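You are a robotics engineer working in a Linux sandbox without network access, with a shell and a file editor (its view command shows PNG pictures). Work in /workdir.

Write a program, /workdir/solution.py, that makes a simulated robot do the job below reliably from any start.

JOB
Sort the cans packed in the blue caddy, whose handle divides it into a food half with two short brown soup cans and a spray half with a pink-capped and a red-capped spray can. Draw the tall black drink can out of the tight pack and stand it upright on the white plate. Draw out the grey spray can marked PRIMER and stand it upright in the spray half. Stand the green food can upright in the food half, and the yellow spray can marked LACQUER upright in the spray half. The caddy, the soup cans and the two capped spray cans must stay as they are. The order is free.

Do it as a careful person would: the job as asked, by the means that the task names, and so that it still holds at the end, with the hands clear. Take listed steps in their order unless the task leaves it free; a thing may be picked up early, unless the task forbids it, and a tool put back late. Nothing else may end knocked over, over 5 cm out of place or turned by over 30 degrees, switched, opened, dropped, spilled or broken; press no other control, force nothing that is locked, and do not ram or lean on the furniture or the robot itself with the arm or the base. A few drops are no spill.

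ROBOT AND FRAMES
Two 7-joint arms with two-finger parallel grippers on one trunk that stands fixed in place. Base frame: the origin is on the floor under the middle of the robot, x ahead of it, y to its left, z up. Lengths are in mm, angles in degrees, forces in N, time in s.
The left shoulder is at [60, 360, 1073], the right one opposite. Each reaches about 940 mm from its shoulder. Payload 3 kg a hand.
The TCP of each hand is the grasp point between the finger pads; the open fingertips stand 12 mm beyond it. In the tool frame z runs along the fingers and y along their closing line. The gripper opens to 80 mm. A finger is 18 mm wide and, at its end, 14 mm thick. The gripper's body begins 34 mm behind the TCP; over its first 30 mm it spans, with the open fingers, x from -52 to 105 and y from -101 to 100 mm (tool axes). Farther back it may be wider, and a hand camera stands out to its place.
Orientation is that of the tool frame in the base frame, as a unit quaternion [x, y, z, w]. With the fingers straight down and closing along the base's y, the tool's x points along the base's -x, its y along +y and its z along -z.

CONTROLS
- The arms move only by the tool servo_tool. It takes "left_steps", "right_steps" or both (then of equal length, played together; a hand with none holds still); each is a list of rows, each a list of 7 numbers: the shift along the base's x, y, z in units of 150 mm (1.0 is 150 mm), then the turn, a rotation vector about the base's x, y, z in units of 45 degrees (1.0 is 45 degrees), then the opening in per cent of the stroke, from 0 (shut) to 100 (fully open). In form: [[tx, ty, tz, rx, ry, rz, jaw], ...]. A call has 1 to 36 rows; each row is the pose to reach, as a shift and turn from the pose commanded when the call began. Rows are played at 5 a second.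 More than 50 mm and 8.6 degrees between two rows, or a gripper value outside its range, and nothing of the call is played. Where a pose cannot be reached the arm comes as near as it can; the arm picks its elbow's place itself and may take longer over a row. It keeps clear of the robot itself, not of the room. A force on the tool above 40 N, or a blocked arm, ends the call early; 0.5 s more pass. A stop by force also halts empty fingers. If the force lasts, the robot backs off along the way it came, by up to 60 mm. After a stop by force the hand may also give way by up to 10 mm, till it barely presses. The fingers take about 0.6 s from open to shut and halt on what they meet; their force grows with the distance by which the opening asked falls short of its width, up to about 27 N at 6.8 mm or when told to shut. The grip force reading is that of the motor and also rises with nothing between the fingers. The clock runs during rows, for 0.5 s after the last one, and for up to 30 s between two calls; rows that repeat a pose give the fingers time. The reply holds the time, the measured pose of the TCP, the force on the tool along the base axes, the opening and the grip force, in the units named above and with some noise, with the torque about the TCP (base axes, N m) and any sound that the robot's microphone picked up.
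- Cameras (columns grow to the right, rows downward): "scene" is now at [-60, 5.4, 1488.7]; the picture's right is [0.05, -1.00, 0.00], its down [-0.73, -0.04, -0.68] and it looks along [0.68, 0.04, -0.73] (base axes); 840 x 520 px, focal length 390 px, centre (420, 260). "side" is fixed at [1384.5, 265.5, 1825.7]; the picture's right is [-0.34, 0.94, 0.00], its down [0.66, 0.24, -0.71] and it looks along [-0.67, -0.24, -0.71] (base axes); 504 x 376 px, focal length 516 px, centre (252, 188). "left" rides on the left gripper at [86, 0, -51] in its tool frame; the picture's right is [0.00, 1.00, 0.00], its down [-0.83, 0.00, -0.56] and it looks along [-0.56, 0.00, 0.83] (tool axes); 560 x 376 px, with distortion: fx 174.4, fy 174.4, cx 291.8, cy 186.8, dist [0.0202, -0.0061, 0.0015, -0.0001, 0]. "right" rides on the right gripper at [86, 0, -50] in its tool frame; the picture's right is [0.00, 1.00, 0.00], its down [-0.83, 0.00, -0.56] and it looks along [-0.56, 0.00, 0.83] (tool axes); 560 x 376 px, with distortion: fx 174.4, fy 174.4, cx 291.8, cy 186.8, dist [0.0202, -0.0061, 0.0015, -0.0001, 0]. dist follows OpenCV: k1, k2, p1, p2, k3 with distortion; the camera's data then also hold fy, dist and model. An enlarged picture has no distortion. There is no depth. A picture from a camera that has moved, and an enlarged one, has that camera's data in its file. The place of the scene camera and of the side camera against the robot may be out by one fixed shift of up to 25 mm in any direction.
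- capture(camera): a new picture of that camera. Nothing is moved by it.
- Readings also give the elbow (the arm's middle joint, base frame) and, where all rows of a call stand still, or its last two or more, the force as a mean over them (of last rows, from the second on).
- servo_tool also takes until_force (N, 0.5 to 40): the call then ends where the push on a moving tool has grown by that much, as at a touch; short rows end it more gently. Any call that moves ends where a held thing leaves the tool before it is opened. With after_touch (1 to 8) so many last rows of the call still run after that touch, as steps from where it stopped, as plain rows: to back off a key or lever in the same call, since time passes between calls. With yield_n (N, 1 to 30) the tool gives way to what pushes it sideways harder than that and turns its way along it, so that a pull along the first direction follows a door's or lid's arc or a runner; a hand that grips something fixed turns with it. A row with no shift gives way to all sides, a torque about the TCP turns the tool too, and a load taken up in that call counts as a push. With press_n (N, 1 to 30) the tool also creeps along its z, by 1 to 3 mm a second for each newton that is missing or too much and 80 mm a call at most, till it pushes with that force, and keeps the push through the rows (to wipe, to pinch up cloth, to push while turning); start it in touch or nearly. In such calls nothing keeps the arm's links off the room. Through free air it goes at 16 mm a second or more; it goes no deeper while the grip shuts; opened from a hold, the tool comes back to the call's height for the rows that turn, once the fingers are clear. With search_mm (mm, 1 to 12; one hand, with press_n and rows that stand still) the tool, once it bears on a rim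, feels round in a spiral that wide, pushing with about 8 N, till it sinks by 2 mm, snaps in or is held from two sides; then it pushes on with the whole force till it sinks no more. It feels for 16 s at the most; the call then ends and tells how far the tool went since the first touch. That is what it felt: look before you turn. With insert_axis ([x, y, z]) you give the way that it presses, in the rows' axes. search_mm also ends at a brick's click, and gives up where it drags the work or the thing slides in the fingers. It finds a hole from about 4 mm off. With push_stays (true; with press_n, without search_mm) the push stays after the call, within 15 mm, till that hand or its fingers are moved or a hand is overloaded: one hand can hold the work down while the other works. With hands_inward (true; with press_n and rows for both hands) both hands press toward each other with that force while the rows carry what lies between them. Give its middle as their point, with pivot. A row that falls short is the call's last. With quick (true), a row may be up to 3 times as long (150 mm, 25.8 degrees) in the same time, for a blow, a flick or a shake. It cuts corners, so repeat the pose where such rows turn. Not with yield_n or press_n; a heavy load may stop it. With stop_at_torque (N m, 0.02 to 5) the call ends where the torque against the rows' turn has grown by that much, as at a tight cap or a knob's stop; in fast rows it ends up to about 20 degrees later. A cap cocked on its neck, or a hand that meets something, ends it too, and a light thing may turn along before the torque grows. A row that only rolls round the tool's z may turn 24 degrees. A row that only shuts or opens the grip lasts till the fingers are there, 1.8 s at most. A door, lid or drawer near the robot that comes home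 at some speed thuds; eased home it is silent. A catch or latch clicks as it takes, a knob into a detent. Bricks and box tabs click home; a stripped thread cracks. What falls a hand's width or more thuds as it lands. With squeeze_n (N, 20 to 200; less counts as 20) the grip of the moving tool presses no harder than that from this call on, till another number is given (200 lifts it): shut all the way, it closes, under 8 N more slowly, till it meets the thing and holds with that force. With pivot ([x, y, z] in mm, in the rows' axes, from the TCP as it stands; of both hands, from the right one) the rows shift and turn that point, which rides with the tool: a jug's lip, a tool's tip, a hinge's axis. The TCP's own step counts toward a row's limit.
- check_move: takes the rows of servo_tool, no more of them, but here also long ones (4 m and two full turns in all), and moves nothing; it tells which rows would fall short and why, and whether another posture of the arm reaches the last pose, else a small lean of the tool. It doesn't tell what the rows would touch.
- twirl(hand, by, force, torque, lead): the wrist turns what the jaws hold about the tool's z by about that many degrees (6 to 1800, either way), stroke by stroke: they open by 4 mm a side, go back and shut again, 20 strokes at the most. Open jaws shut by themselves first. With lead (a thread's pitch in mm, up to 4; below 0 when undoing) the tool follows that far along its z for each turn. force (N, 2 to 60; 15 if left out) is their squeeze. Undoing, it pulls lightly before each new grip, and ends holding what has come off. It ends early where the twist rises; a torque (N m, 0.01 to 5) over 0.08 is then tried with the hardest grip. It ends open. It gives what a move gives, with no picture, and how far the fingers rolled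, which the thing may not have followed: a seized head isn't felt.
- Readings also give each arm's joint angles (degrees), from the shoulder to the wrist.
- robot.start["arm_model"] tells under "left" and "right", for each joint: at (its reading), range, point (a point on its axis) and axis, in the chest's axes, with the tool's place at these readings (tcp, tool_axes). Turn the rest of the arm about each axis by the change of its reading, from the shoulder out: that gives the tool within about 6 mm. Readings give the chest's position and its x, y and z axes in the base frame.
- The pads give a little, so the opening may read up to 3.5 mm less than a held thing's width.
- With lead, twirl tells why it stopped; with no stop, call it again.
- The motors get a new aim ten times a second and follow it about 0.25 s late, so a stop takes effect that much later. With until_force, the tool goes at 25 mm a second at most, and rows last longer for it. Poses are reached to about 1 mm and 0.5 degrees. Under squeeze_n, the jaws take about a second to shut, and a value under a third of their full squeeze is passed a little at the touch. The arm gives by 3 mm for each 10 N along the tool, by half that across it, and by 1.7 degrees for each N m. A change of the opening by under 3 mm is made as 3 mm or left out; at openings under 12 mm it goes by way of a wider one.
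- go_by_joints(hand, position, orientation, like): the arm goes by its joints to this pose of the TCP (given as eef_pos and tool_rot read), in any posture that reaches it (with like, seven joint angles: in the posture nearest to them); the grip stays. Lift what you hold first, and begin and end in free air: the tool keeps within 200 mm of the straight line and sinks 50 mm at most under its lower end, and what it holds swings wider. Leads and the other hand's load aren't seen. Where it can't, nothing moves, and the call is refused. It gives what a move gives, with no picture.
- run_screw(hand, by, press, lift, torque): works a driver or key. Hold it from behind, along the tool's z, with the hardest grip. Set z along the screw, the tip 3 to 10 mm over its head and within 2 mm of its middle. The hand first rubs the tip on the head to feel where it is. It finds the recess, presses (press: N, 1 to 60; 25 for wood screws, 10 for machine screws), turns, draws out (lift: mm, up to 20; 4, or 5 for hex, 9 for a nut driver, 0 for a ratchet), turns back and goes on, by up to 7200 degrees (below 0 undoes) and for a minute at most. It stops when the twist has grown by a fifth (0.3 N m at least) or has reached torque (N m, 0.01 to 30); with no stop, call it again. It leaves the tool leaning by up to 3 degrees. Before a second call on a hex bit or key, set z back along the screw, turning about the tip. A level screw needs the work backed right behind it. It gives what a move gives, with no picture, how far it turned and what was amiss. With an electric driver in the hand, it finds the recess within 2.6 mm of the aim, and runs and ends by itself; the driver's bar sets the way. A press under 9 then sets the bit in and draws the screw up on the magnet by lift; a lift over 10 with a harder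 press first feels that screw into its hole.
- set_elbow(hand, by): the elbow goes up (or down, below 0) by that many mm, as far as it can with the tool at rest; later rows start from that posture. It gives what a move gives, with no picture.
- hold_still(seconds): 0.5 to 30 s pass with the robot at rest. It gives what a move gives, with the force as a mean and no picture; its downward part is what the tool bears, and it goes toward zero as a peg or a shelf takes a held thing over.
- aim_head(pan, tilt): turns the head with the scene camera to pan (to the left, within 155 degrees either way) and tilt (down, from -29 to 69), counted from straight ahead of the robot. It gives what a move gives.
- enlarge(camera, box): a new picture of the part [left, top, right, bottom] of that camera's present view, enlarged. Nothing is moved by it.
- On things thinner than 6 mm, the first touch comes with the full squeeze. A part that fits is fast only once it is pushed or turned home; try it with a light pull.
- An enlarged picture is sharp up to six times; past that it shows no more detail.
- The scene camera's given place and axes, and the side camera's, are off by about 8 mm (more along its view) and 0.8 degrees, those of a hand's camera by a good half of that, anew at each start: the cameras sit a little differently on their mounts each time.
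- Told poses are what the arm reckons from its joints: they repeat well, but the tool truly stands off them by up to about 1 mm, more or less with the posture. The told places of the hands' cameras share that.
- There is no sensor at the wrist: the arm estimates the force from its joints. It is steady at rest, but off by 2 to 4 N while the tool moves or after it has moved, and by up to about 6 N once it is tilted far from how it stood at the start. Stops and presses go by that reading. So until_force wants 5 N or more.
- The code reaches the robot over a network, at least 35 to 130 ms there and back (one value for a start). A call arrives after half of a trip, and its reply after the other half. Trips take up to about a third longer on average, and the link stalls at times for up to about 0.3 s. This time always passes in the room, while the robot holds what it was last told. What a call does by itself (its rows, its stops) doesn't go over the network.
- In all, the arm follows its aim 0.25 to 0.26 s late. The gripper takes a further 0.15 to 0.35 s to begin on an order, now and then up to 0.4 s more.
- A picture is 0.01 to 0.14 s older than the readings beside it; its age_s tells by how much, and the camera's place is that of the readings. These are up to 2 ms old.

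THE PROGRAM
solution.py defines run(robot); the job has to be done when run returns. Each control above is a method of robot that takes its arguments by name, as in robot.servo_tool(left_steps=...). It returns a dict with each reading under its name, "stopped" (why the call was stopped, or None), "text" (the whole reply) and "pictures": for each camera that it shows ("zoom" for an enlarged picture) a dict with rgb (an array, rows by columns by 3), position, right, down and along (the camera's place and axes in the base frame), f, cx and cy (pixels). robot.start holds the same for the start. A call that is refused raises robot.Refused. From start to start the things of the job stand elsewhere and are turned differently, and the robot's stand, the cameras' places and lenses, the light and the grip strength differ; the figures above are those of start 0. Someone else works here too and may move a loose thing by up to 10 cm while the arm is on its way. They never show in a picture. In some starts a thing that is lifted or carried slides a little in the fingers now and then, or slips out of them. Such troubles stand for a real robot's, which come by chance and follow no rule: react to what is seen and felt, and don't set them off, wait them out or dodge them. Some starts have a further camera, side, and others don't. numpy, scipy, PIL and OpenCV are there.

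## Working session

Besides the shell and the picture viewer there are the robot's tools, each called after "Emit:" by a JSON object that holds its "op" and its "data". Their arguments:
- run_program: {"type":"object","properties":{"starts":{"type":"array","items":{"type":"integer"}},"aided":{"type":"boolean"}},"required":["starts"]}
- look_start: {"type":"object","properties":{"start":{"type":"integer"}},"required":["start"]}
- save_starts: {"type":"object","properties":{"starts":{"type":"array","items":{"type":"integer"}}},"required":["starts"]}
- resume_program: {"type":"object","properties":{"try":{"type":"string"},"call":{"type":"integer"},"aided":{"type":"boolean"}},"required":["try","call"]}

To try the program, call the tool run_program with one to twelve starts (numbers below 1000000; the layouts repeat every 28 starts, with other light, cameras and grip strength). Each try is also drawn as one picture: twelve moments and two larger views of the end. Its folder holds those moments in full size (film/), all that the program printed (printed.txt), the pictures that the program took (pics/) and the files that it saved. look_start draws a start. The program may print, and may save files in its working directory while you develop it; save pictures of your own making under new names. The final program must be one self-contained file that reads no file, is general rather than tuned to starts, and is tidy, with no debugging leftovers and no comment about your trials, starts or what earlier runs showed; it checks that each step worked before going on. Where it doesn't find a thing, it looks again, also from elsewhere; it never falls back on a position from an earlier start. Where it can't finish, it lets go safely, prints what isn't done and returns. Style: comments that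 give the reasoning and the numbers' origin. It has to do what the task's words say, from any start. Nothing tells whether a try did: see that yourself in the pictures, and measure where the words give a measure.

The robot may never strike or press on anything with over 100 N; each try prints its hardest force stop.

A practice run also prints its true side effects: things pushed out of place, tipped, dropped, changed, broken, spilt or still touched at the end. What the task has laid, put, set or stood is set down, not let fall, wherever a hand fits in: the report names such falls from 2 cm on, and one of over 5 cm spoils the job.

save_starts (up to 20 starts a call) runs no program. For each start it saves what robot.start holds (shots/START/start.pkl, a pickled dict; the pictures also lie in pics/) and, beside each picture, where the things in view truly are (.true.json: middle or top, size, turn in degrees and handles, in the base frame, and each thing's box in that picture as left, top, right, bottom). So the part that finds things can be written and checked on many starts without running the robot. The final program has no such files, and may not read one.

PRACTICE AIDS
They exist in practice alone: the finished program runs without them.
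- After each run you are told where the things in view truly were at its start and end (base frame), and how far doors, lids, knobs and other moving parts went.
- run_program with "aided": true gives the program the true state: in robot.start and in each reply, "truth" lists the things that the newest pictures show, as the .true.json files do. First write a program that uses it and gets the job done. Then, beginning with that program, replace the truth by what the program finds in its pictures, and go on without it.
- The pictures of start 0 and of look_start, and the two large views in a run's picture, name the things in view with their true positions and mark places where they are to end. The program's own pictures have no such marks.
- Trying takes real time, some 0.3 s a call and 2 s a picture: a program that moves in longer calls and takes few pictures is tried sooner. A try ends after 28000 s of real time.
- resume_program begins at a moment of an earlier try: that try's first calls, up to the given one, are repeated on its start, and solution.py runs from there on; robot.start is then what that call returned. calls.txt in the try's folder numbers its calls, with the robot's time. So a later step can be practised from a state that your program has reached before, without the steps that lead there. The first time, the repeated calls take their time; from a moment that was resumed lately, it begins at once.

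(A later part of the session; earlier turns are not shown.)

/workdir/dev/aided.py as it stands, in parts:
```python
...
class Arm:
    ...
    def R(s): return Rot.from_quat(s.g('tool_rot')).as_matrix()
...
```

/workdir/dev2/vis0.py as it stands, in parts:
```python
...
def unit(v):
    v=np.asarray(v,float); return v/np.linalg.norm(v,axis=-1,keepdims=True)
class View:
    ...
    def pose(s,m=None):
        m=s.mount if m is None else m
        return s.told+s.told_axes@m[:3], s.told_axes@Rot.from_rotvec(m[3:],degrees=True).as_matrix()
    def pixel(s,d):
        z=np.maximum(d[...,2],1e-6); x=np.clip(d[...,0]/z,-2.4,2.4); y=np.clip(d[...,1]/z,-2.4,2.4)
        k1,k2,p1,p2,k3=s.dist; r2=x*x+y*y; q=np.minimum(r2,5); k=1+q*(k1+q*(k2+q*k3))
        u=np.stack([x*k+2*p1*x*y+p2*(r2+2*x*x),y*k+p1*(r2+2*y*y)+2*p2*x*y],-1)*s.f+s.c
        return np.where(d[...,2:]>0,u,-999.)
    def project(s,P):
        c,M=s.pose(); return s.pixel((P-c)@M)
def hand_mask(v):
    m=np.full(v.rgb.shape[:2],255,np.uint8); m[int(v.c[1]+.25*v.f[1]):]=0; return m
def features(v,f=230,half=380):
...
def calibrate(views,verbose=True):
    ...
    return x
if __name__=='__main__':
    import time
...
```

```bash
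cd /workdir/dev2 && cat > t1.py <<'EOF'
from vis0 import *
L=pickle.load(open('../runs/006_start0/log.pkl','rb'))
V=[View(l['pic'],np.zeros(6)) for l in L if l['tag']=='cal' and l['side']=='right']
F=[features(v) for v in V]
ims=[cv2.resize(f[2],(560,560),interpolation=cv2.INTER_AREA) for f in F]
print([len(f[0]) for f in F])
cv2.imwrite('../v/m1.png',np.vstack([np.hstack(ims[:3]),np.hstack(ims[3:])]))
import glob
for s in range(0,12):
    st=pickle.load(open(f'../shots/{s}/start.pkl','rb'))
    for side in('left','right'):
        c=st['pictures'][side]; R=Rot.from_quat(st[side+'_tool_rot']).as_matrix()
        print(s,side,np.round(R.T@(c['position']-np.array(st[side+'_eef_pos'])),1),np.round(R.T@c['along'],3),np.round(R.T@c['right'],3),c['f'],c['cx'],c['cy'],c['rgb'].shape)
EOF
python3 t1.py
```

```text
[1275, 1560, 972, 1508, 1616, 1155]
0 left [ 86.7   1.2 -50.7] [-0.562 -0.     0.827] [-0.001  1.    -0.   ] 174.4 291.8 186.8 (376, 560, 3)
0 right [ 86.6  -0.2 -50.7] [-0.562  0.     0.827] [-0.  1. -0.] 174.4 291.8 186.8 (376, 560, 3)
1 left [ 84.7  -0.7 -49.2] [-0.562 -0.001  0.827] [0.    1.    0.001] 174.4 291.8 186.8 (376, 560, 3)
1 right [ 85.8   0.  -50.8] [-0.562 -0.     0.827] [0.001 1.    0.001] 174.4 291.8 186.8 (376, 560, 3)
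2 left [ 86.7   0.5 -50.6] [-0.561  0.     0.828] [0.001 1.    0.   ] 174.4 291.8 186.8 (376, 560, 3)
2 right [ 86.3  -0.3 -50.6] [-0.562 -0.001  0.827] [0.001 1.    0.001] 174.4 291.8 186.8 (376, 560, 3)
3 left [ 85.4  -0.8 -50.4] [-0.562  0.001  0.827] [ 0.001  1.    -0.001] 174.4 291.8 186.8 (376, 560, 3)
3 right [ 86.    0.3 -50.4] [-0.562  0.001  0.827] [ 0.001  1.    -0.   ] 174.4 291.8 186.8 (376, 560, 3)
4 left [ 87.    0.  -50.6] [-0.561  0.     0.828] [0.001 1.    0.   ] 174.4 291.8 186.8 (376, 560, 3)
4 right [ 86.1  -0.2 -50.5] [-0.563  0.     0.826] [-0.001  1.    -0.001] 174.4 291.8 186.8 (376, 560, 3)
5 left [ 87.   -0.6 -50.6] [-0.562 -0.     0.827] [0. 1. 0.] 174.4 291.8 186.8 (376, 560, 3)
5 right [ 85.7  -0.5 -50.9] [-0.562 -0.001  0.827] [0.    1.    0.001] 174.4 291.8 186.8 (376, 560, 3)
6 left [ 86.1  -0.5 -50.5] [-0.562 -0.     0.827] [0.    1.    0.001] 174.4 291.8 186.8 (376, 560, 3)
6 right [ 85.2   0.3 -49.5] [-0.562 -0.001  0.827] [-0.     1.     0.001] 174.4 291.8 186.8 (376, 560, 3)
7 left [ 85.7   0.6 -50.6] [-0.563 -0.     0.827] [0.001 1.    0.001] 174.4 291.8 186.8 (376, 560, 3)
7 right [ 86.6   0.3 -50.7] [-0.563 -0.001  0.826] [0.    1.    0.001] 174.4 291.8 186.8 (376, 560, 3)
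8 left [ 85.2  -0.4 -50.5] [-0.562  0.     0.827] [-0.     1.    -0.001] 174.4 291.8 186.8 (376, 560, 3)
8 right [ 86.    0.5 -50.6] [-0.563  0.001  0.827] [ 0.001  1.    -0.001] 174.4 291.8 186.8 (376, 560, 3)
9 left [ 86.2  -0.7 -50.4] [-0.562  0.     0.827] [-0.002  1.    -0.001] 174.4 291.8 186.8 (376, 560, 3)
9 right [ 85.5  -0.3 -50.7] [-0.561 -0.     0.828] [-0.002  1.    -0.001] 174.4 291.8 186.8 (376, 560, 3)
10 left [ 86.1   0.9 -50.4] [-0.564 -0.     0.826] [-0.001  1.    -0.001] 174.4 291.8 186.8 (376, 560, 3)
10 right [ 87.1   0.1 -50.4] [-0.563  0.     0.826] [-0.001  1.    -0.001] 174.4 291.8 186.8 (376, 560, 3)
11 left [ 85.4  -0.5 -50.3] [-0.563  0.001  0.827] [ 0.     1.    -0.001] 174.4 291.8 186.8 (376, 560, 3)
11 right [ 86.    0.5 -50.5] [-0.562  0.001  0.827] [ 0.001  1.    -0.   ] 174.4 291.8 186.8 (376, 560, 3)
```

View /workdir/v/m1.png

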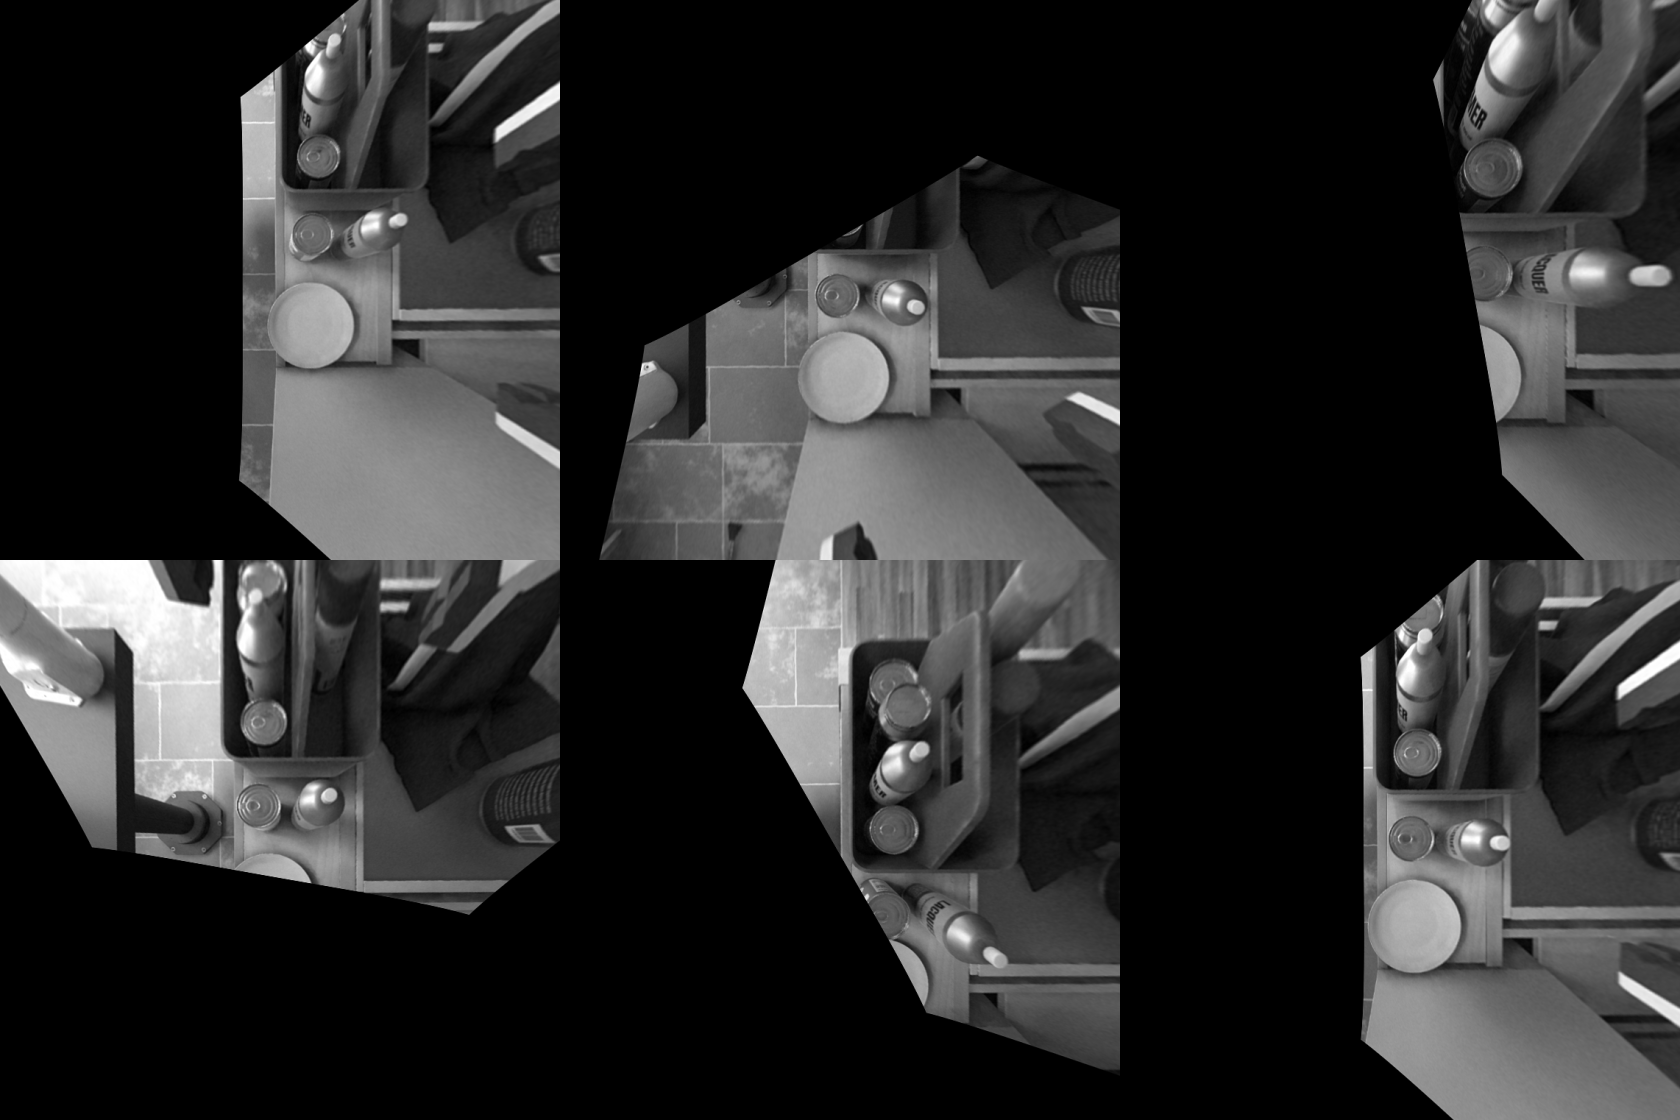

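```bash
cd /workdir/dev2 && cat > t2.py <<'EOF'
from vis0 import *
rows=[]
for run in('006_start0','008_start5','008_start13'):
    L=pickle.load(open(f'../runs/{run}/log.pkl','rb'))
    if run=='008_start5':
      for l in L[:16]:
        c=l['pic']; print(l['side'],np.round(l['R'].T@(c['position']-l['p']),1),np.round(l['R'].T@c['along'],4),np.round(l['R'].T@c['right'],4),l['w'])
    for side in('left','right'):
        I=np.array([l['pic']['rgb'][225:376,90:490] for l in L if l['tag']=='cal' and l['side']==side]).astype(np.float32)
        med=np.median(I,0)
        G=[]
        for im in I:
            gx=cv2.Sobel(im,-1,1,0); gy=cv2.Sobel(im,-1,0,1); G.append(np.sqrt((gx**2+gy**2).sum(-1)))
        g=np.median(G,0); g=np.clip(g*1.2,0,255)
        rows.append(np.hstack([cv2.resize(med[...,::-1],None,fx=2,fy=2,interpolation=cv2.INTER_CUBIC),cv2.resize(np.dstack([g]*3),None,fx=2,fy=2,interpolation=cv2.INTER_CUBIC)]))
cv2.imwrite('../v/m1.png',np.vstack(rows))
EOF
python3 t2.py
```

```text
left [ 87.1  -0.3 -50.6] [-0.5638  0.      0.826 ] [1.e-04 1.e+00 1.e-04] 79.9
left [ 85.8  -0.9 -50.7] [-5.634e-01  4.000e-04  8.262e-01] [1.1e-03 1.0e+00 3.0e-04] 79.9
left [ 86.4  -0.7 -50.7] [-0.5628 -0.0019  0.8265] [-0.0014  1.0001  0.0014] 79.9
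left [ 86.9  -0.9 -51. ] [-5.633e-01  5.000e-04  8.263e-01] [ 0.e+00  1.e+00 -7.e-04] 79.9
left [ 87.3   0.3 -50.6] [-0.5625  0.0012  0.8267] [ 1.1000e-03  1.0001e+00 -6.0000e-04] 79.9
left [ 87.2  -0.4 -50.5] [-5.629e-01 -3.000e-04  8.265e-01] [8.e-04 1.e+00 9.e-04] 79.9
right [ 86.1  -0.5 -50.7] [-5.628e-01  7.000e-04  8.267e-01] [ 6.e-04  1.e+00 -3.e-04] 79.9
right [ 85.6   0.3 -50.5] [-5.628e-01 -5.000e-04  8.267e-01] [-0.e+00  1.e+00  6.e-04] 79.9
right [ 85.9  -0.6 -50.5] [-0.562  -0.0013  0.8271] [-0.      1.      0.0015] 79.9
right [ 86.5  -0.3 -50.7] [-5.612e-01 -4.000e-04  8.277e-01] [-0.0023  0.9999 -0.001 ] 79.9
right [ 85.8   0.1 -50.5] [-5.614e-01 -1.000e-04  8.276e-01] [-2.e-04  1.e+00  1.e-04] 79.9
right [ 86.   -0.3 -51. ] [-0.5625 -0.0014  0.8268] [-3.0e-04  1.0e+00  1.5e-03] 79.9
right [ 85.7  -0.2 -50.7] [-0.5613 -0.0028  0.8276] [-0.0011  1.      0.0029] 79.9
right [ 85.9  -0.3 -50.8] [-5.616e-01  1.000e-04  8.274e-01] [4.e-04 1.e+00 1.e-04] 79.9
right [ 85.9  -0.7 -50.4] [-5.626e-01 -8.000e-04  8.267e-01] [3.0e-04 1.0e+00 1.2e-03] 79.9
right [ 86.1  -0.5 -50.5] [-5.623e-01  7.000e-04  8.269e-01] [ 1.3e-03  1.0e+00 -1.0e-04] 63.2[ WARN:0@0.751] global loadsave.cpp:1063 imwrite_ Unsupported depth image for selected encoder is fallbacked to CV_8U.
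```

View /workdir/v/m1.png

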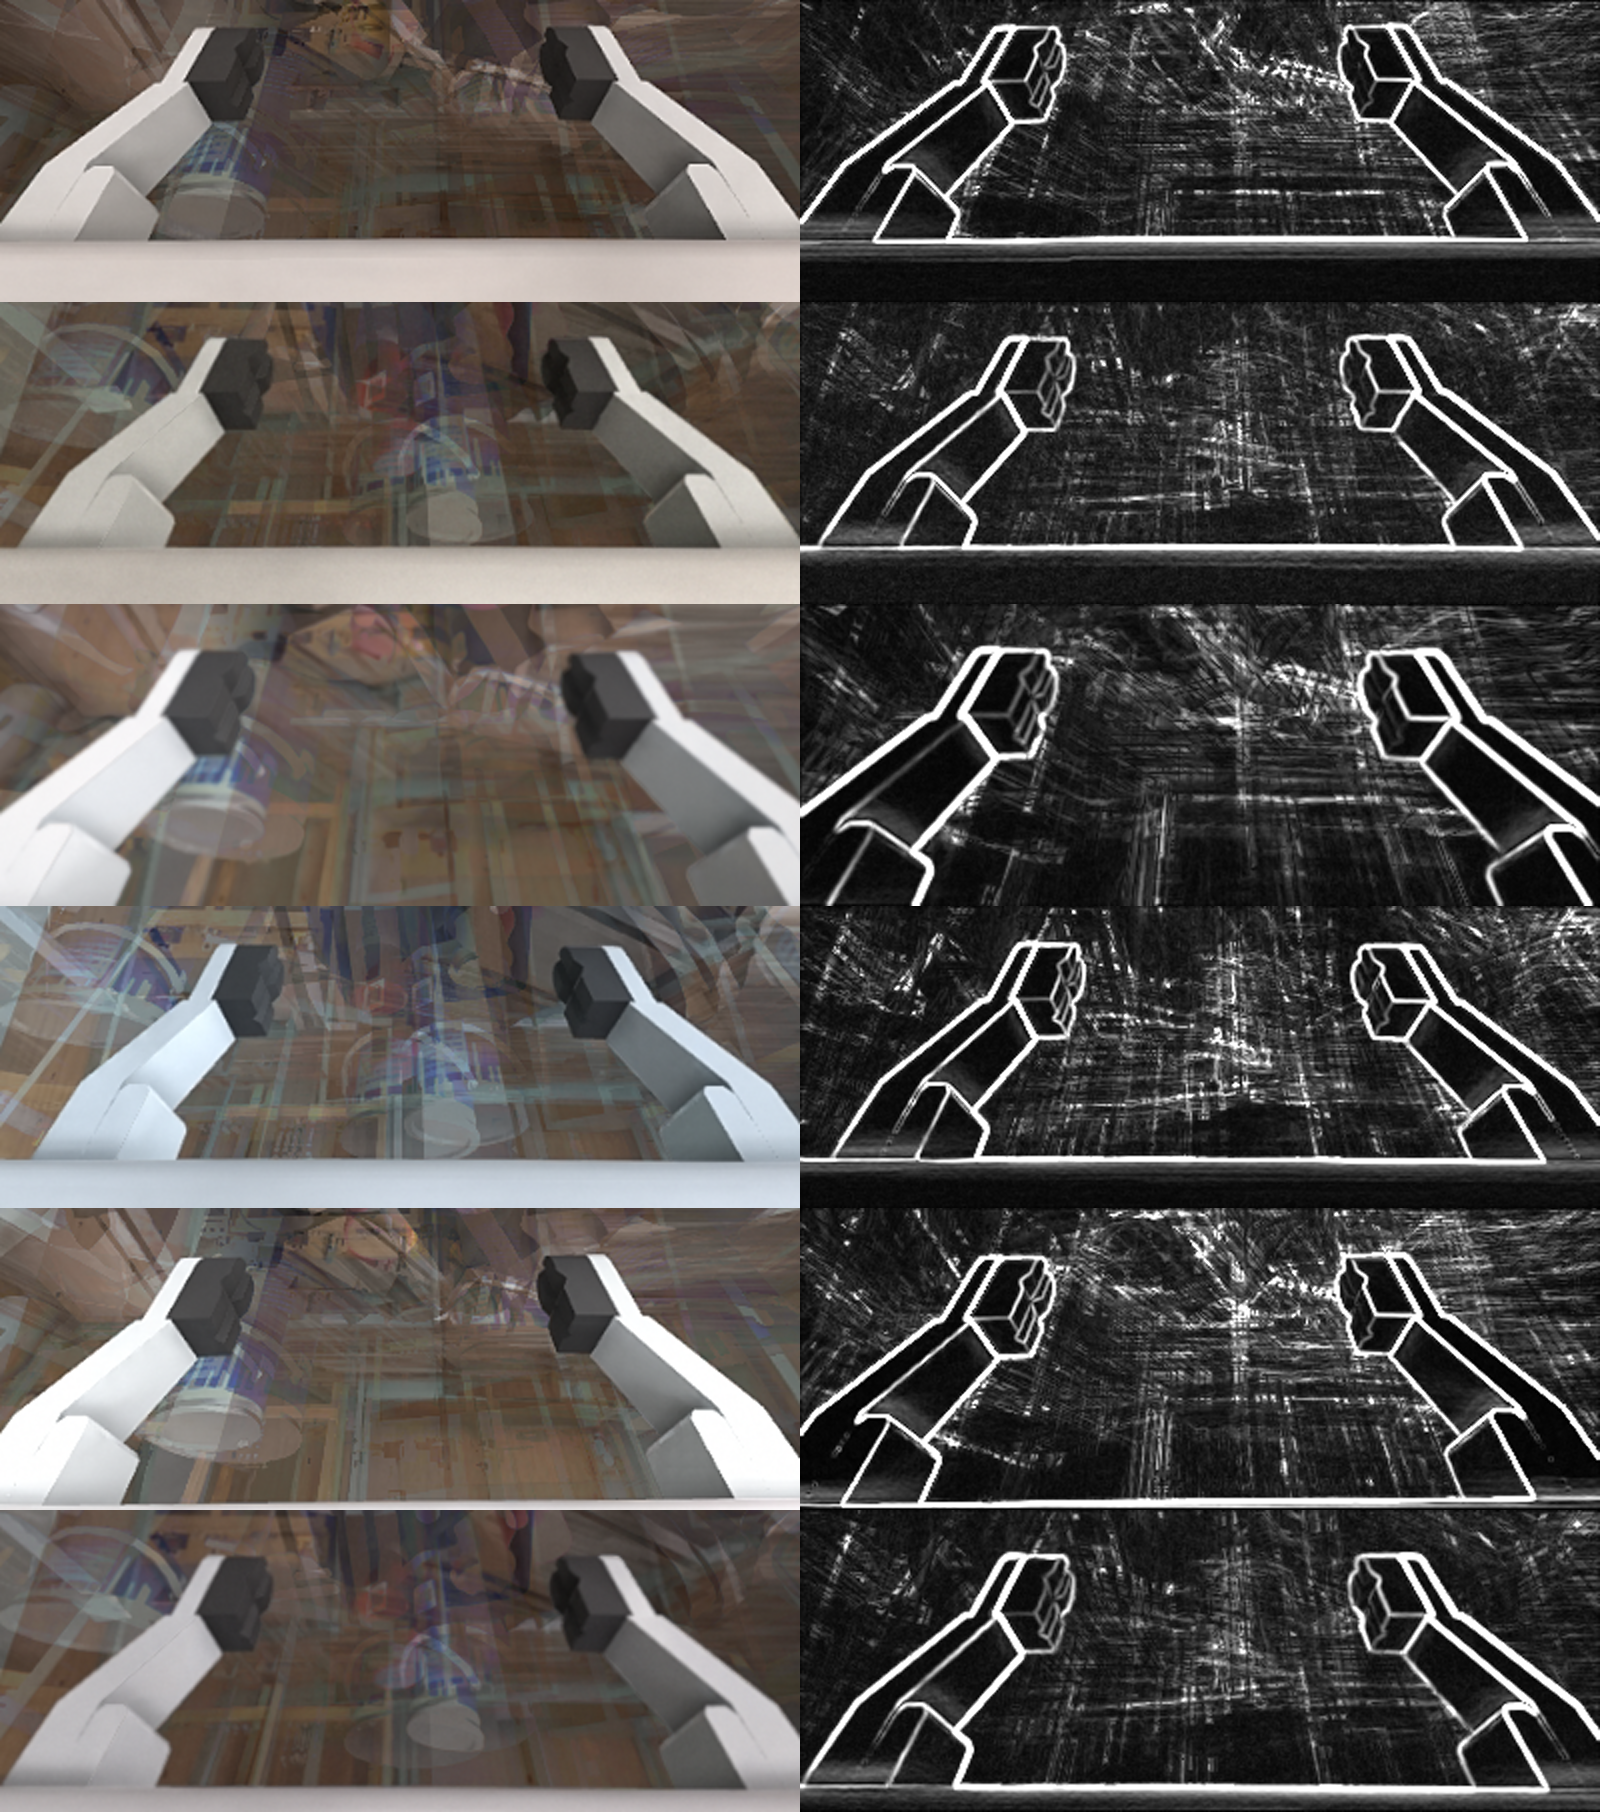

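```bash
cd /workdir/dev2 && cat > t3.py <<'EOF'
from vis0 import *
import vis0
# which pose source agrees better with the pictures: told camera, or told tool + nominal mount?
NOM=np.array([86,0,-50.5]); a=np.arcsin(.5622); AX=np.column_stack([[0,1,0],[-np.cos(a),0,-np.sin(a)],[-np.sin(a),0,np.cos(a)]])
def features(v,f=200,half=420):
    g=(np.arange(2*half+1)-half)/f; B=Rot.from_euler('y',-40,degrees=True).as_matrix()
    d=np.stack([*np.meshgrid(g,-g),-np.ones((len(g),)*2)],-1)@B.T
    u=v.pixel(d@v.told_axes).astype(np.float32)
    im=cv2.remap(cv2.cvtColor(v.rgb,cv2.COLOR_RGB2GRAY),u[...,0],u[...,1],cv2.INTER_CUBIC)
    m=cv2.erode(cv2.remap(hand_mask(v),u[...,0],u[...,1],cv2.INTER_NEAREST),np.ones((13,13),np.uint8))
    sift=cv2.SIFT_create(1500,contrastThreshold=.01,enable_precise_upscale=True)
    k={p.pt:p for p in sift.detect(im,m)}; k=list(k.values())
    for p in k: p.angle=0
    k,desc=sift.compute(im,k); pt=np.array([p.pt for p in k])
    rays=unit(np.c_[(pt[:,0]-half)/f,-(pt[:,1]-half)/f,-np.ones(len(pt))]@B.T)@v.told_axes
    return rays,desc,im
vis0.features=features
for run in('006_start0','008_start5','008_start13'):
    L=pickle.load(open(f'../runs/{run}/log.pkl','rb'))
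    for side in('left','right'):
        S=[l for l in L if l['tag']=='cal' and l['side']==side]
        V=[View(l['pic'],np.zeros(6)) for l in S]; print(run,side); calibrate(V)
        for v,l in zip(V,S): v.told=l['p']+l['R']@NOM; v.told_axes=l['R']@AX
        calibrate(V)
L=pickle.load(open(f'../runs/008_start13/log.pkl','rb'))
I=np.array([l['pic']['rgb'][240:376,80:230] for l in L if l['tag']=='cal' and l['side']=='left'])
med=np.median(I,0).astype(np.uint8); im=cv2.resize((255*(med[...,::-1]/255)**.7).astype(np.uint8),None,fx=8,fy=8,interpolation=cv2.INTER_CUBIC)
for x in range(80,230,10): cv2.line(im,((x-80)*8+4,0),((x-80)*8+4,1088),(0,255,255),1); cv2.putText(im,str(x),((x-80)*8+6,12),0,.45,(0,255,255))
for y in range(240,376,10): cv2.line(im,(0,(y-240)*8+4),(1200,(y-240)*8+4),(0,255,255),1); cv2.putText(im,str(y),(2,(y-240)*8+18),0,.45,(0,255,255))
cv2.imwrite('../v/m1.png',im)
EOF
python3 t3.py
```

```text
006_start0 left
n 803 inl 372 med 1.55 [ 1.71  2.55  1.28  0.33 -0.14  0.12] [49, 55, 66, 66, 178, 17, 22, 48, 47, 32, 31, 36, 36, 36, 84]
n 842 inl 429 med 0.93 [ 1.22  3.25  0.88  0.37 -0.11  0.06] [57, 54, 80, 59, 184, 23, 31, 52, 36, 32, 21, 41, 20, 47, 105]
006_start0 right
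n 739 inl 312 med 1.71 [-0.16 -0.79 -0.65  0.49 -0.26  0.12] [60, 51, 45, 31, 155, 25, 48, 21, 72, 24, 30, 43, 37, 25, 72]
n 709 inl 322 med 1.29 [-0.1  -0.73 -1.36  0.28 -0.34  0.32] [66, 50, 56, 38, 144, 22, 46, 21, 78, 24, 29, 27, 21, 38, 49]
008_start5 left
n 598 inl 331 med 0.63 [-0.82  0.43 11.18  0.03 -0.35 -0.12] [33, 80, 57, 31, 144, 12, 9, 25, 19, 26, 22, 23, 26, 36, 55]
n 592 inl 331 med 0.71 [-0.45 -0.24 10.29 -0.25 -0.32 -0.16] [35, 82, 54, 27, 148, 10, 13, 25, 22, 29, 19, 29, 19, 39, 41]
008_start5 right
n 683 inl 290 med 1.72 [-5.43 -0.92 -0.93  0.3   0.23 -0.45] [58, 40, 57, 34, 128, 21, 52, 19, 70, 12, 40, 39, 18, 50, 45]
n 693 inl 308 med 1.47 [-5.7  -2.89 -0.06  0.19  0.25 -0.42] [58, 29, 53, 35, 126, 23, 46, 25, 79, 22, 42, 44, 19, 41, 51]
008_start13 left
n 759 inl 343 med 1.69 [ 2.39 -1.3   3.42  0.01  0.23  0.3 ] [41, 72, 67, 42, 128, 33, 19, 46, 44, 47, 29, 35, 15, 44, 97]
n 695 inl 313 med 1.58 [ 2.12 -3.67  6.01 -0.08  0.25  0.26] [30, 71, 65, 40, 121, 32, 14, 34, 48, 42, 22, 38, 11, 41, 86]
008_start13 right
n 625 inl 316 med 0.97 [-1.3  -2.43  1.58 -0.04 -0.36  0.07] [38, 45, 36, 32, 149, 30, 43, 22, 62, 24, 30, 32, 12, 26, 44]
n 638 inl 329 med 0.96 [-1.44 -2.38  1.26 -0.05 -0.36  0.09] [42, 53, 44, 32, 136, 30, 36, 22, 59, 21, 33, 44, 13, 27, 46]
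```

View /workdir/v/m1.png

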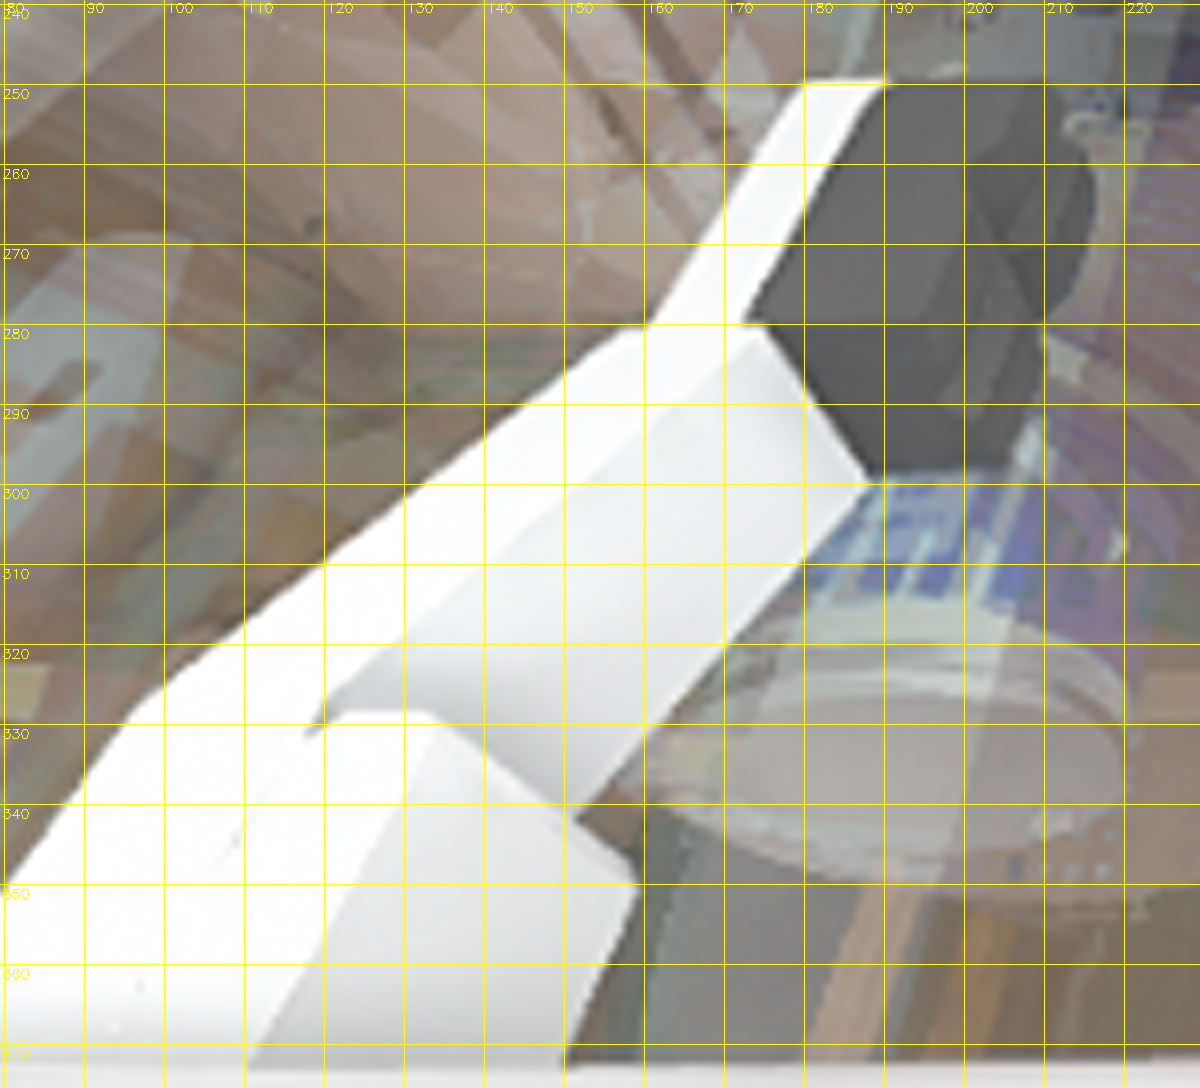

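```bash
cd /workdir/dev2 && cat > t4.py <<'EOF'
from vis0 import *
from scipy.ndimage import map_coordinates
NOM=np.array([86,0,-50.5]); a=np.arcsin(.5622); AX=np.column_stack([[0,1,0],[-np.cos(a),0,-np.sin(a)],[-np.sin(a),0,np.cos(a)]])
M={('006_start0','left'):[1.6,2.9,1.2,.32,-.14,.13],('006_start0','right'):[-.3,-.1,-1.1,.4,-.29,.23],('008_start5','left'):[-.5,.1,11.1,0,-.35,-.14],('008_start5','right'):[-5.3,-1.6,-.3,.24,.2,-.4],('008_start13','left'):[2.1,-2.2,3.6,-.05,.24,.31],('008_start13','right'):[-1.3,-1.8,1.3,0,-.36,.07]}
cams={}
for (run,side),m in M.items():
    L=pickle.load(open(f'../runs/{run}/log.pkl','rb')); S=[l for l in L if l['tag']=='cal' and l['side']==side]
    v=View(S[0]['pic'],np.array(m,float)); v.told=NOM; v.told_axes=AX
    T=[]
    for l in S:
        im=cv2.GaussianBlur(l['pic']['rgb'].astype(np.float32),(0,0),.8); gx=cv2.Sobel(im,-1,1,0)/8; gy=cv2.Sobel(im,-1,0,1)/8
        T.append([gx.mean(-1),gy.mean(-1)])
    v.g=np.median(T,0); v.rgb=np.median([l['pic']['rgb'] for l in S],0).astype(np.uint8); cams[run,side]=v
v=cams['008_start13','left']
px=dict(A=(179.7,249.3,8.75),B=(209,249.3,8.75),C=(160.7,280.3,8.75),D=(190.3,249.5,8.75),E=(172.3,279.7,8.75),F=(188,299.5,-8.75),G=(205,298,-8.75),H=(157,280.7,8.75),I=(96,328,10.5),J=(151,342,-10),K=(159,350,-10.5),L=(150,372,-10.5),M=(175,280.2,8.75))
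c,R=v.pose()
for k,(x,y,X) in px.items():
    r=least_squares(lambda q:v.project(np.array([X,*q]))-[x,y],[-40,0]); print(k,X,np.round(r.x,2))
pickle.dump(cams,open('cams.pkl','wb'))
EOF
python3 t4.py
```

```text
A 8.75 [-54.67  10.36]
B 8.75 [-39.76  10.12]
C 8.75 [-54.7   -5.21]
D 8.75 [-49.23  10.15]
E 8.75 [-49.81  -5.04]
F -8.75 [-48.51  -5.47]
G -8.75 [-40.46  -4.94]
H 8.75 [-56.2   -5.36]
I 10.5 [-65.86 -22.39]
J -10 [-56.84 -20.94]
K -10.5 [-52.21 -23.39]
L -10.5 [-51.78 -29.66]
M 8.75 [-48.51  -5.28]
```

```bash
cd /workdir/dev2 && cat > t5.py <<'EOF'
from vis0 import *
from scipy.ndimage import map_coordinates
cams=pickle.load(open('cams.pkl','rb'))
V=dict(A=(8.75,54.67,10.3),D=(8.75,49.4,10.2),C=(8.75,54.7,-5.2),E=(8.75,49.8,-5.1),M=(8.75,48.5,-5.3),F=(-8.75,48.5,-5.45),H=(8.75,56.2,-5.36),I=(10.5,65.86,-22.39),J=(-10,56.84,-20.94),K=(-10.5,52.2,-23.4),L=(-10.5,51.8,-29.6))
K=list(V); X0=np.array([V[k] for k in K]); SEG=['DA','AC','ED','HI','JF','FM','LK']
def pts(X):
    P=[];T=[]
    for s in SEG:
        a,b=X[K.index(s[0])],X[K.index(s[1])]; t=np.linspace(.15,.85,8)[:,None]
        P.append(a+t*(b-a)); T.append(np.tile(unit(b-a),(8,1)))
    P=np.vstack(P);T=np.vstack(T); return np.vstack([P,P*[1,-1,1]]),np.vstack([T,T*[1,-1,1]])
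def edges(v,m,X,rng):
    P,T=pts(X); v.mount=m; u=v.project(P); t=unit(v.project(P+T)-u); n=np.c_[-t[:,1],t[:,0]]; n[len(n)//2:]*=-1
    s=np.arange(-rng,rng+.01,.1); q=u[:,None]+s[:,None]*n[:,None]
    g=sum(map_coordinates(v.g[i],[q[...,1],q[...,0]],order=3)*n[:,i,None] for i in(0,1))
    g=g*np.sign(np.median(g[np.arange(len(g)),abs(g).argmax(1)])); k=g.argmax(1)
    return q[np.arange(len(k)),k],n,g.max(1)
X=X0.copy(); ms={k:v.mount.copy() for k,v in cams.items()}; m0={k:m.copy() for k,m in ms.items()}
for it,rng in enumerate((6,3,2,2)):
    E={k:edges(v,ms[k],X,rng) for k,v in cams.items()}
    def res(x):
        Xx=X0.copy(); Xx[:,1:]+=x[:2*len(K)].reshape(-1,2); P,_=pts(Xx); o=[x[:2*len(K)]*(.3 if it else 10)]
        for i,(k,v) in enumerate(cams.items()):
            d=x[2*len(K)+3*i:][:3]; v.mount=m0[k]+np.r_[d,0,0,0]; q,n,g=E[k]; o+=[((v.project(P)-q)*n).sum(1)*(g>3),d*.2]
        return np.concatenate(o)
    r=least_squares(res,np.zeros(2*len(K)+18),loss='soft_l1',f_scale=.5); x=r.x
    X=X0.copy(); X[:,1:]+=x[:2*len(K)].reshape(-1,2)
    for i,k in enumerate(cams): ms[k]=m0[k]+np.r_[x[2*len(K)+3*i:][:3],0,0,0]
    print(it,np.median(abs(r.fun)))
for k in cams: print(k,ms[k].round(2),(ms[k]-m0[k])[:3].round(2))
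print(dict(zip(K,X.round(2).tolist())))
rows=[]
for k,v in cams.items():
    v.mount=ms[k]; im=cv2.resize(v.rgb[230:,80:500,::-1],None,fx=2,fy=2,interpolation=cv2.INTER_CUBIC)
    for u in v.project(pts(X)[0]): cv2.circle(im,tuple(np.round((u-[80,230])*2+.5).astype(int)),1,(0,0,255),-1)
    rows.append(im)
cv2.imwrite('../v/m1.png',np.vstack([np.hstack(rows[i:i+2]) for i in(0,2,4)]))
EOF
python3 t5.py
```

```text
0 0.10552212399737926
1 0.08820436405550114
2 0.09626956328531089
3 0.09783564499118722
('006_start0', 'left') [ 0.85  2.87  0.74  0.32 -0.14  0.13] [-0.75 -0.03 -0.46]
('006_start0', 'right') [-0.46 -0.27 -2.07  0.4  -0.29  0.23] [-0.16 -0.17 -0.97]
('008_start5', 'left') [-0.56  0.47 10.6   0.   -0.35 -0.14] [-0.06  0.37 -0.5 ]
('008_start5', 'right') [-5.1  -1.25 -1.37  0.24  0.2  -0.4 ] [ 0.2   0.35 -1.07]
('008_start13', 'left') [ 2.12 -2.27  4.13 -0.05  0.24  0.31] [ 0.02 -0.07  0.53]
('008_start13', 'right') [-1.54 -2.56  1.43  0.   -0.36  0.07] [-0.24 -0.76  0.13]
{'A': [8.75, 54.51, 10.25], 'D': [8.75, 49.44, 10.93], 'C': [8.75, 54.63, -5.2], 'E': [8.75, 49.61, -5.1], 'M': [8.75, 48.31, -5.09], 'F': [-8.75, 47.9, -5.44], 'H': [8.75, 56.17, -5.36], 'I': [10.5, 65.73, -22.45], 'J': [-10.0, 56.8, -20.98], 'K': [-10.5, 51.7, -23.4], 'L': [-10.5, 51.65, -29.6]}
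```

View /workdir/v/m1.png

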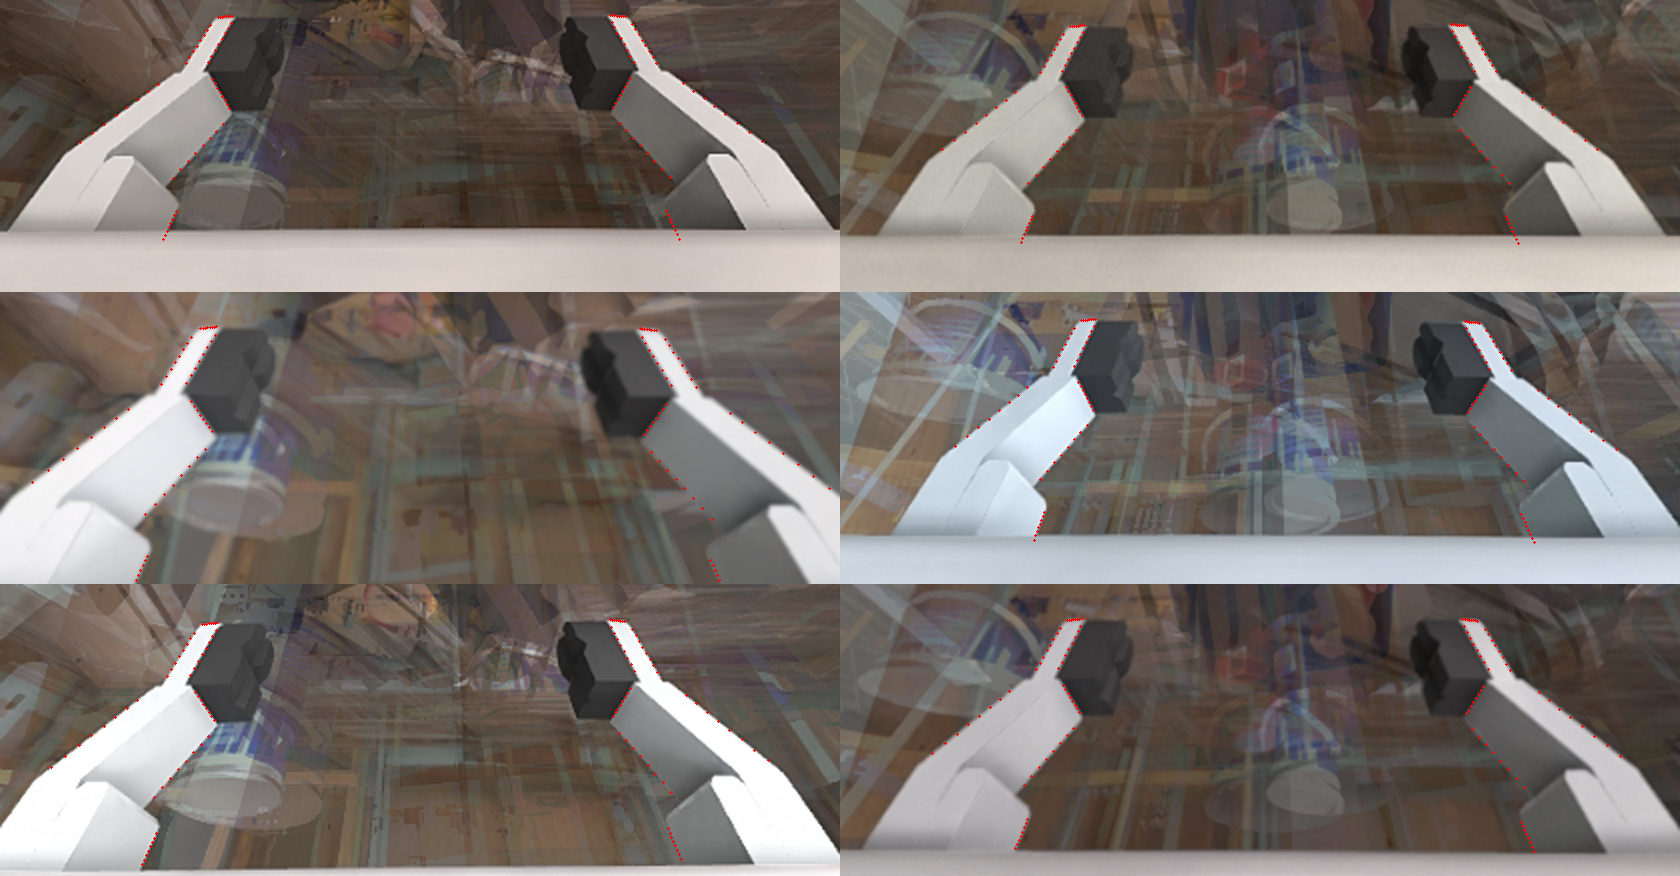

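```bash
cd /workdir/dev2 && cat > t6.py <<'EOF'
from vis0 import *
MS={('006_start0','left'):[0.85,2.87,0.74,0.32,-0.14,0.13],('006_start0','right'):[-0.46,-0.27,-2.07,0.4,-0.29,0.23],('008_start5','left'):[-0.56,0.47,10.6,0.,-0.35,-0.14],('008_start5','right'):[-5.1,-1.25,-1.37,0.24,0.2,-0.4],('008_start13','left'):[2.12,-2.27,4.13,-0.05,0.24,0.31],('008_start13','right'):[-1.54,-2.56,1.43,0.,-0.36,0.07]}
def load(run):
    L=pickle.load(open(f'../runs/{run}/log.pkl','rb'))
    for l in L: l['v']=View(l['pic'],np.array(MS[run,l['side']]))
    return L
def plane(v,o,ex,ey,nx,ny,s):
    g=o+np.arange(nx)[None,:,None]*s*np.array(ex)+np.arange(ny)[:,None,None]*s*np.array(ey); u=v.project(g).astype(np.float32)
    return cv2.remap(v.rgb[...,::-1].copy(),u[...,0],u[...,1],cv2.INTER_CUBIC)
if __name__=='__main__':
  L=load('008_start5'); C=np.array([720,190,839.3])
  ims=[]
  for i in(6,7,11):
    im=plane(L[i]['v'],C+[300,250,0],[0,-1,0],[-1,0,0],1000,560,1)
    for y in range(200,-751,-50): cv2.line(im,(250-y,0),(250-y,560),(0,255,255),1); cv2.putText(im,str(y),(252-y,12),0,.4,(0,255,255))
    for x in range(250,-251,-50): cv2.line(im,(0,300-x),(1000,300-x),(0,255,255),1); cv2.putText(im,str(x),(2,298-x),0,.4,(0,255,255))
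    w=plane(L[i]['v'],C+[500,-550,400],[-1,0,0],[0,0,-1],400,280,2); w=cv2.resize(w,(800,560))
    for x in range(500,-301,-50): cv2.line(w,(500-x,0),(500-x,560),(0,255,255),1); cv2.putText(w,str(x),(502-x,12),0,.4,(0,255,255))
    cv2.line(w,(0,400),(800,400),(0,0,255),1)
    ims.append(np.hstack([im,w]))
  cv2.imwrite('../v/m1.png',np.vstack(ims))
EOF
python3 t6.py
```

```text
(no output)
```

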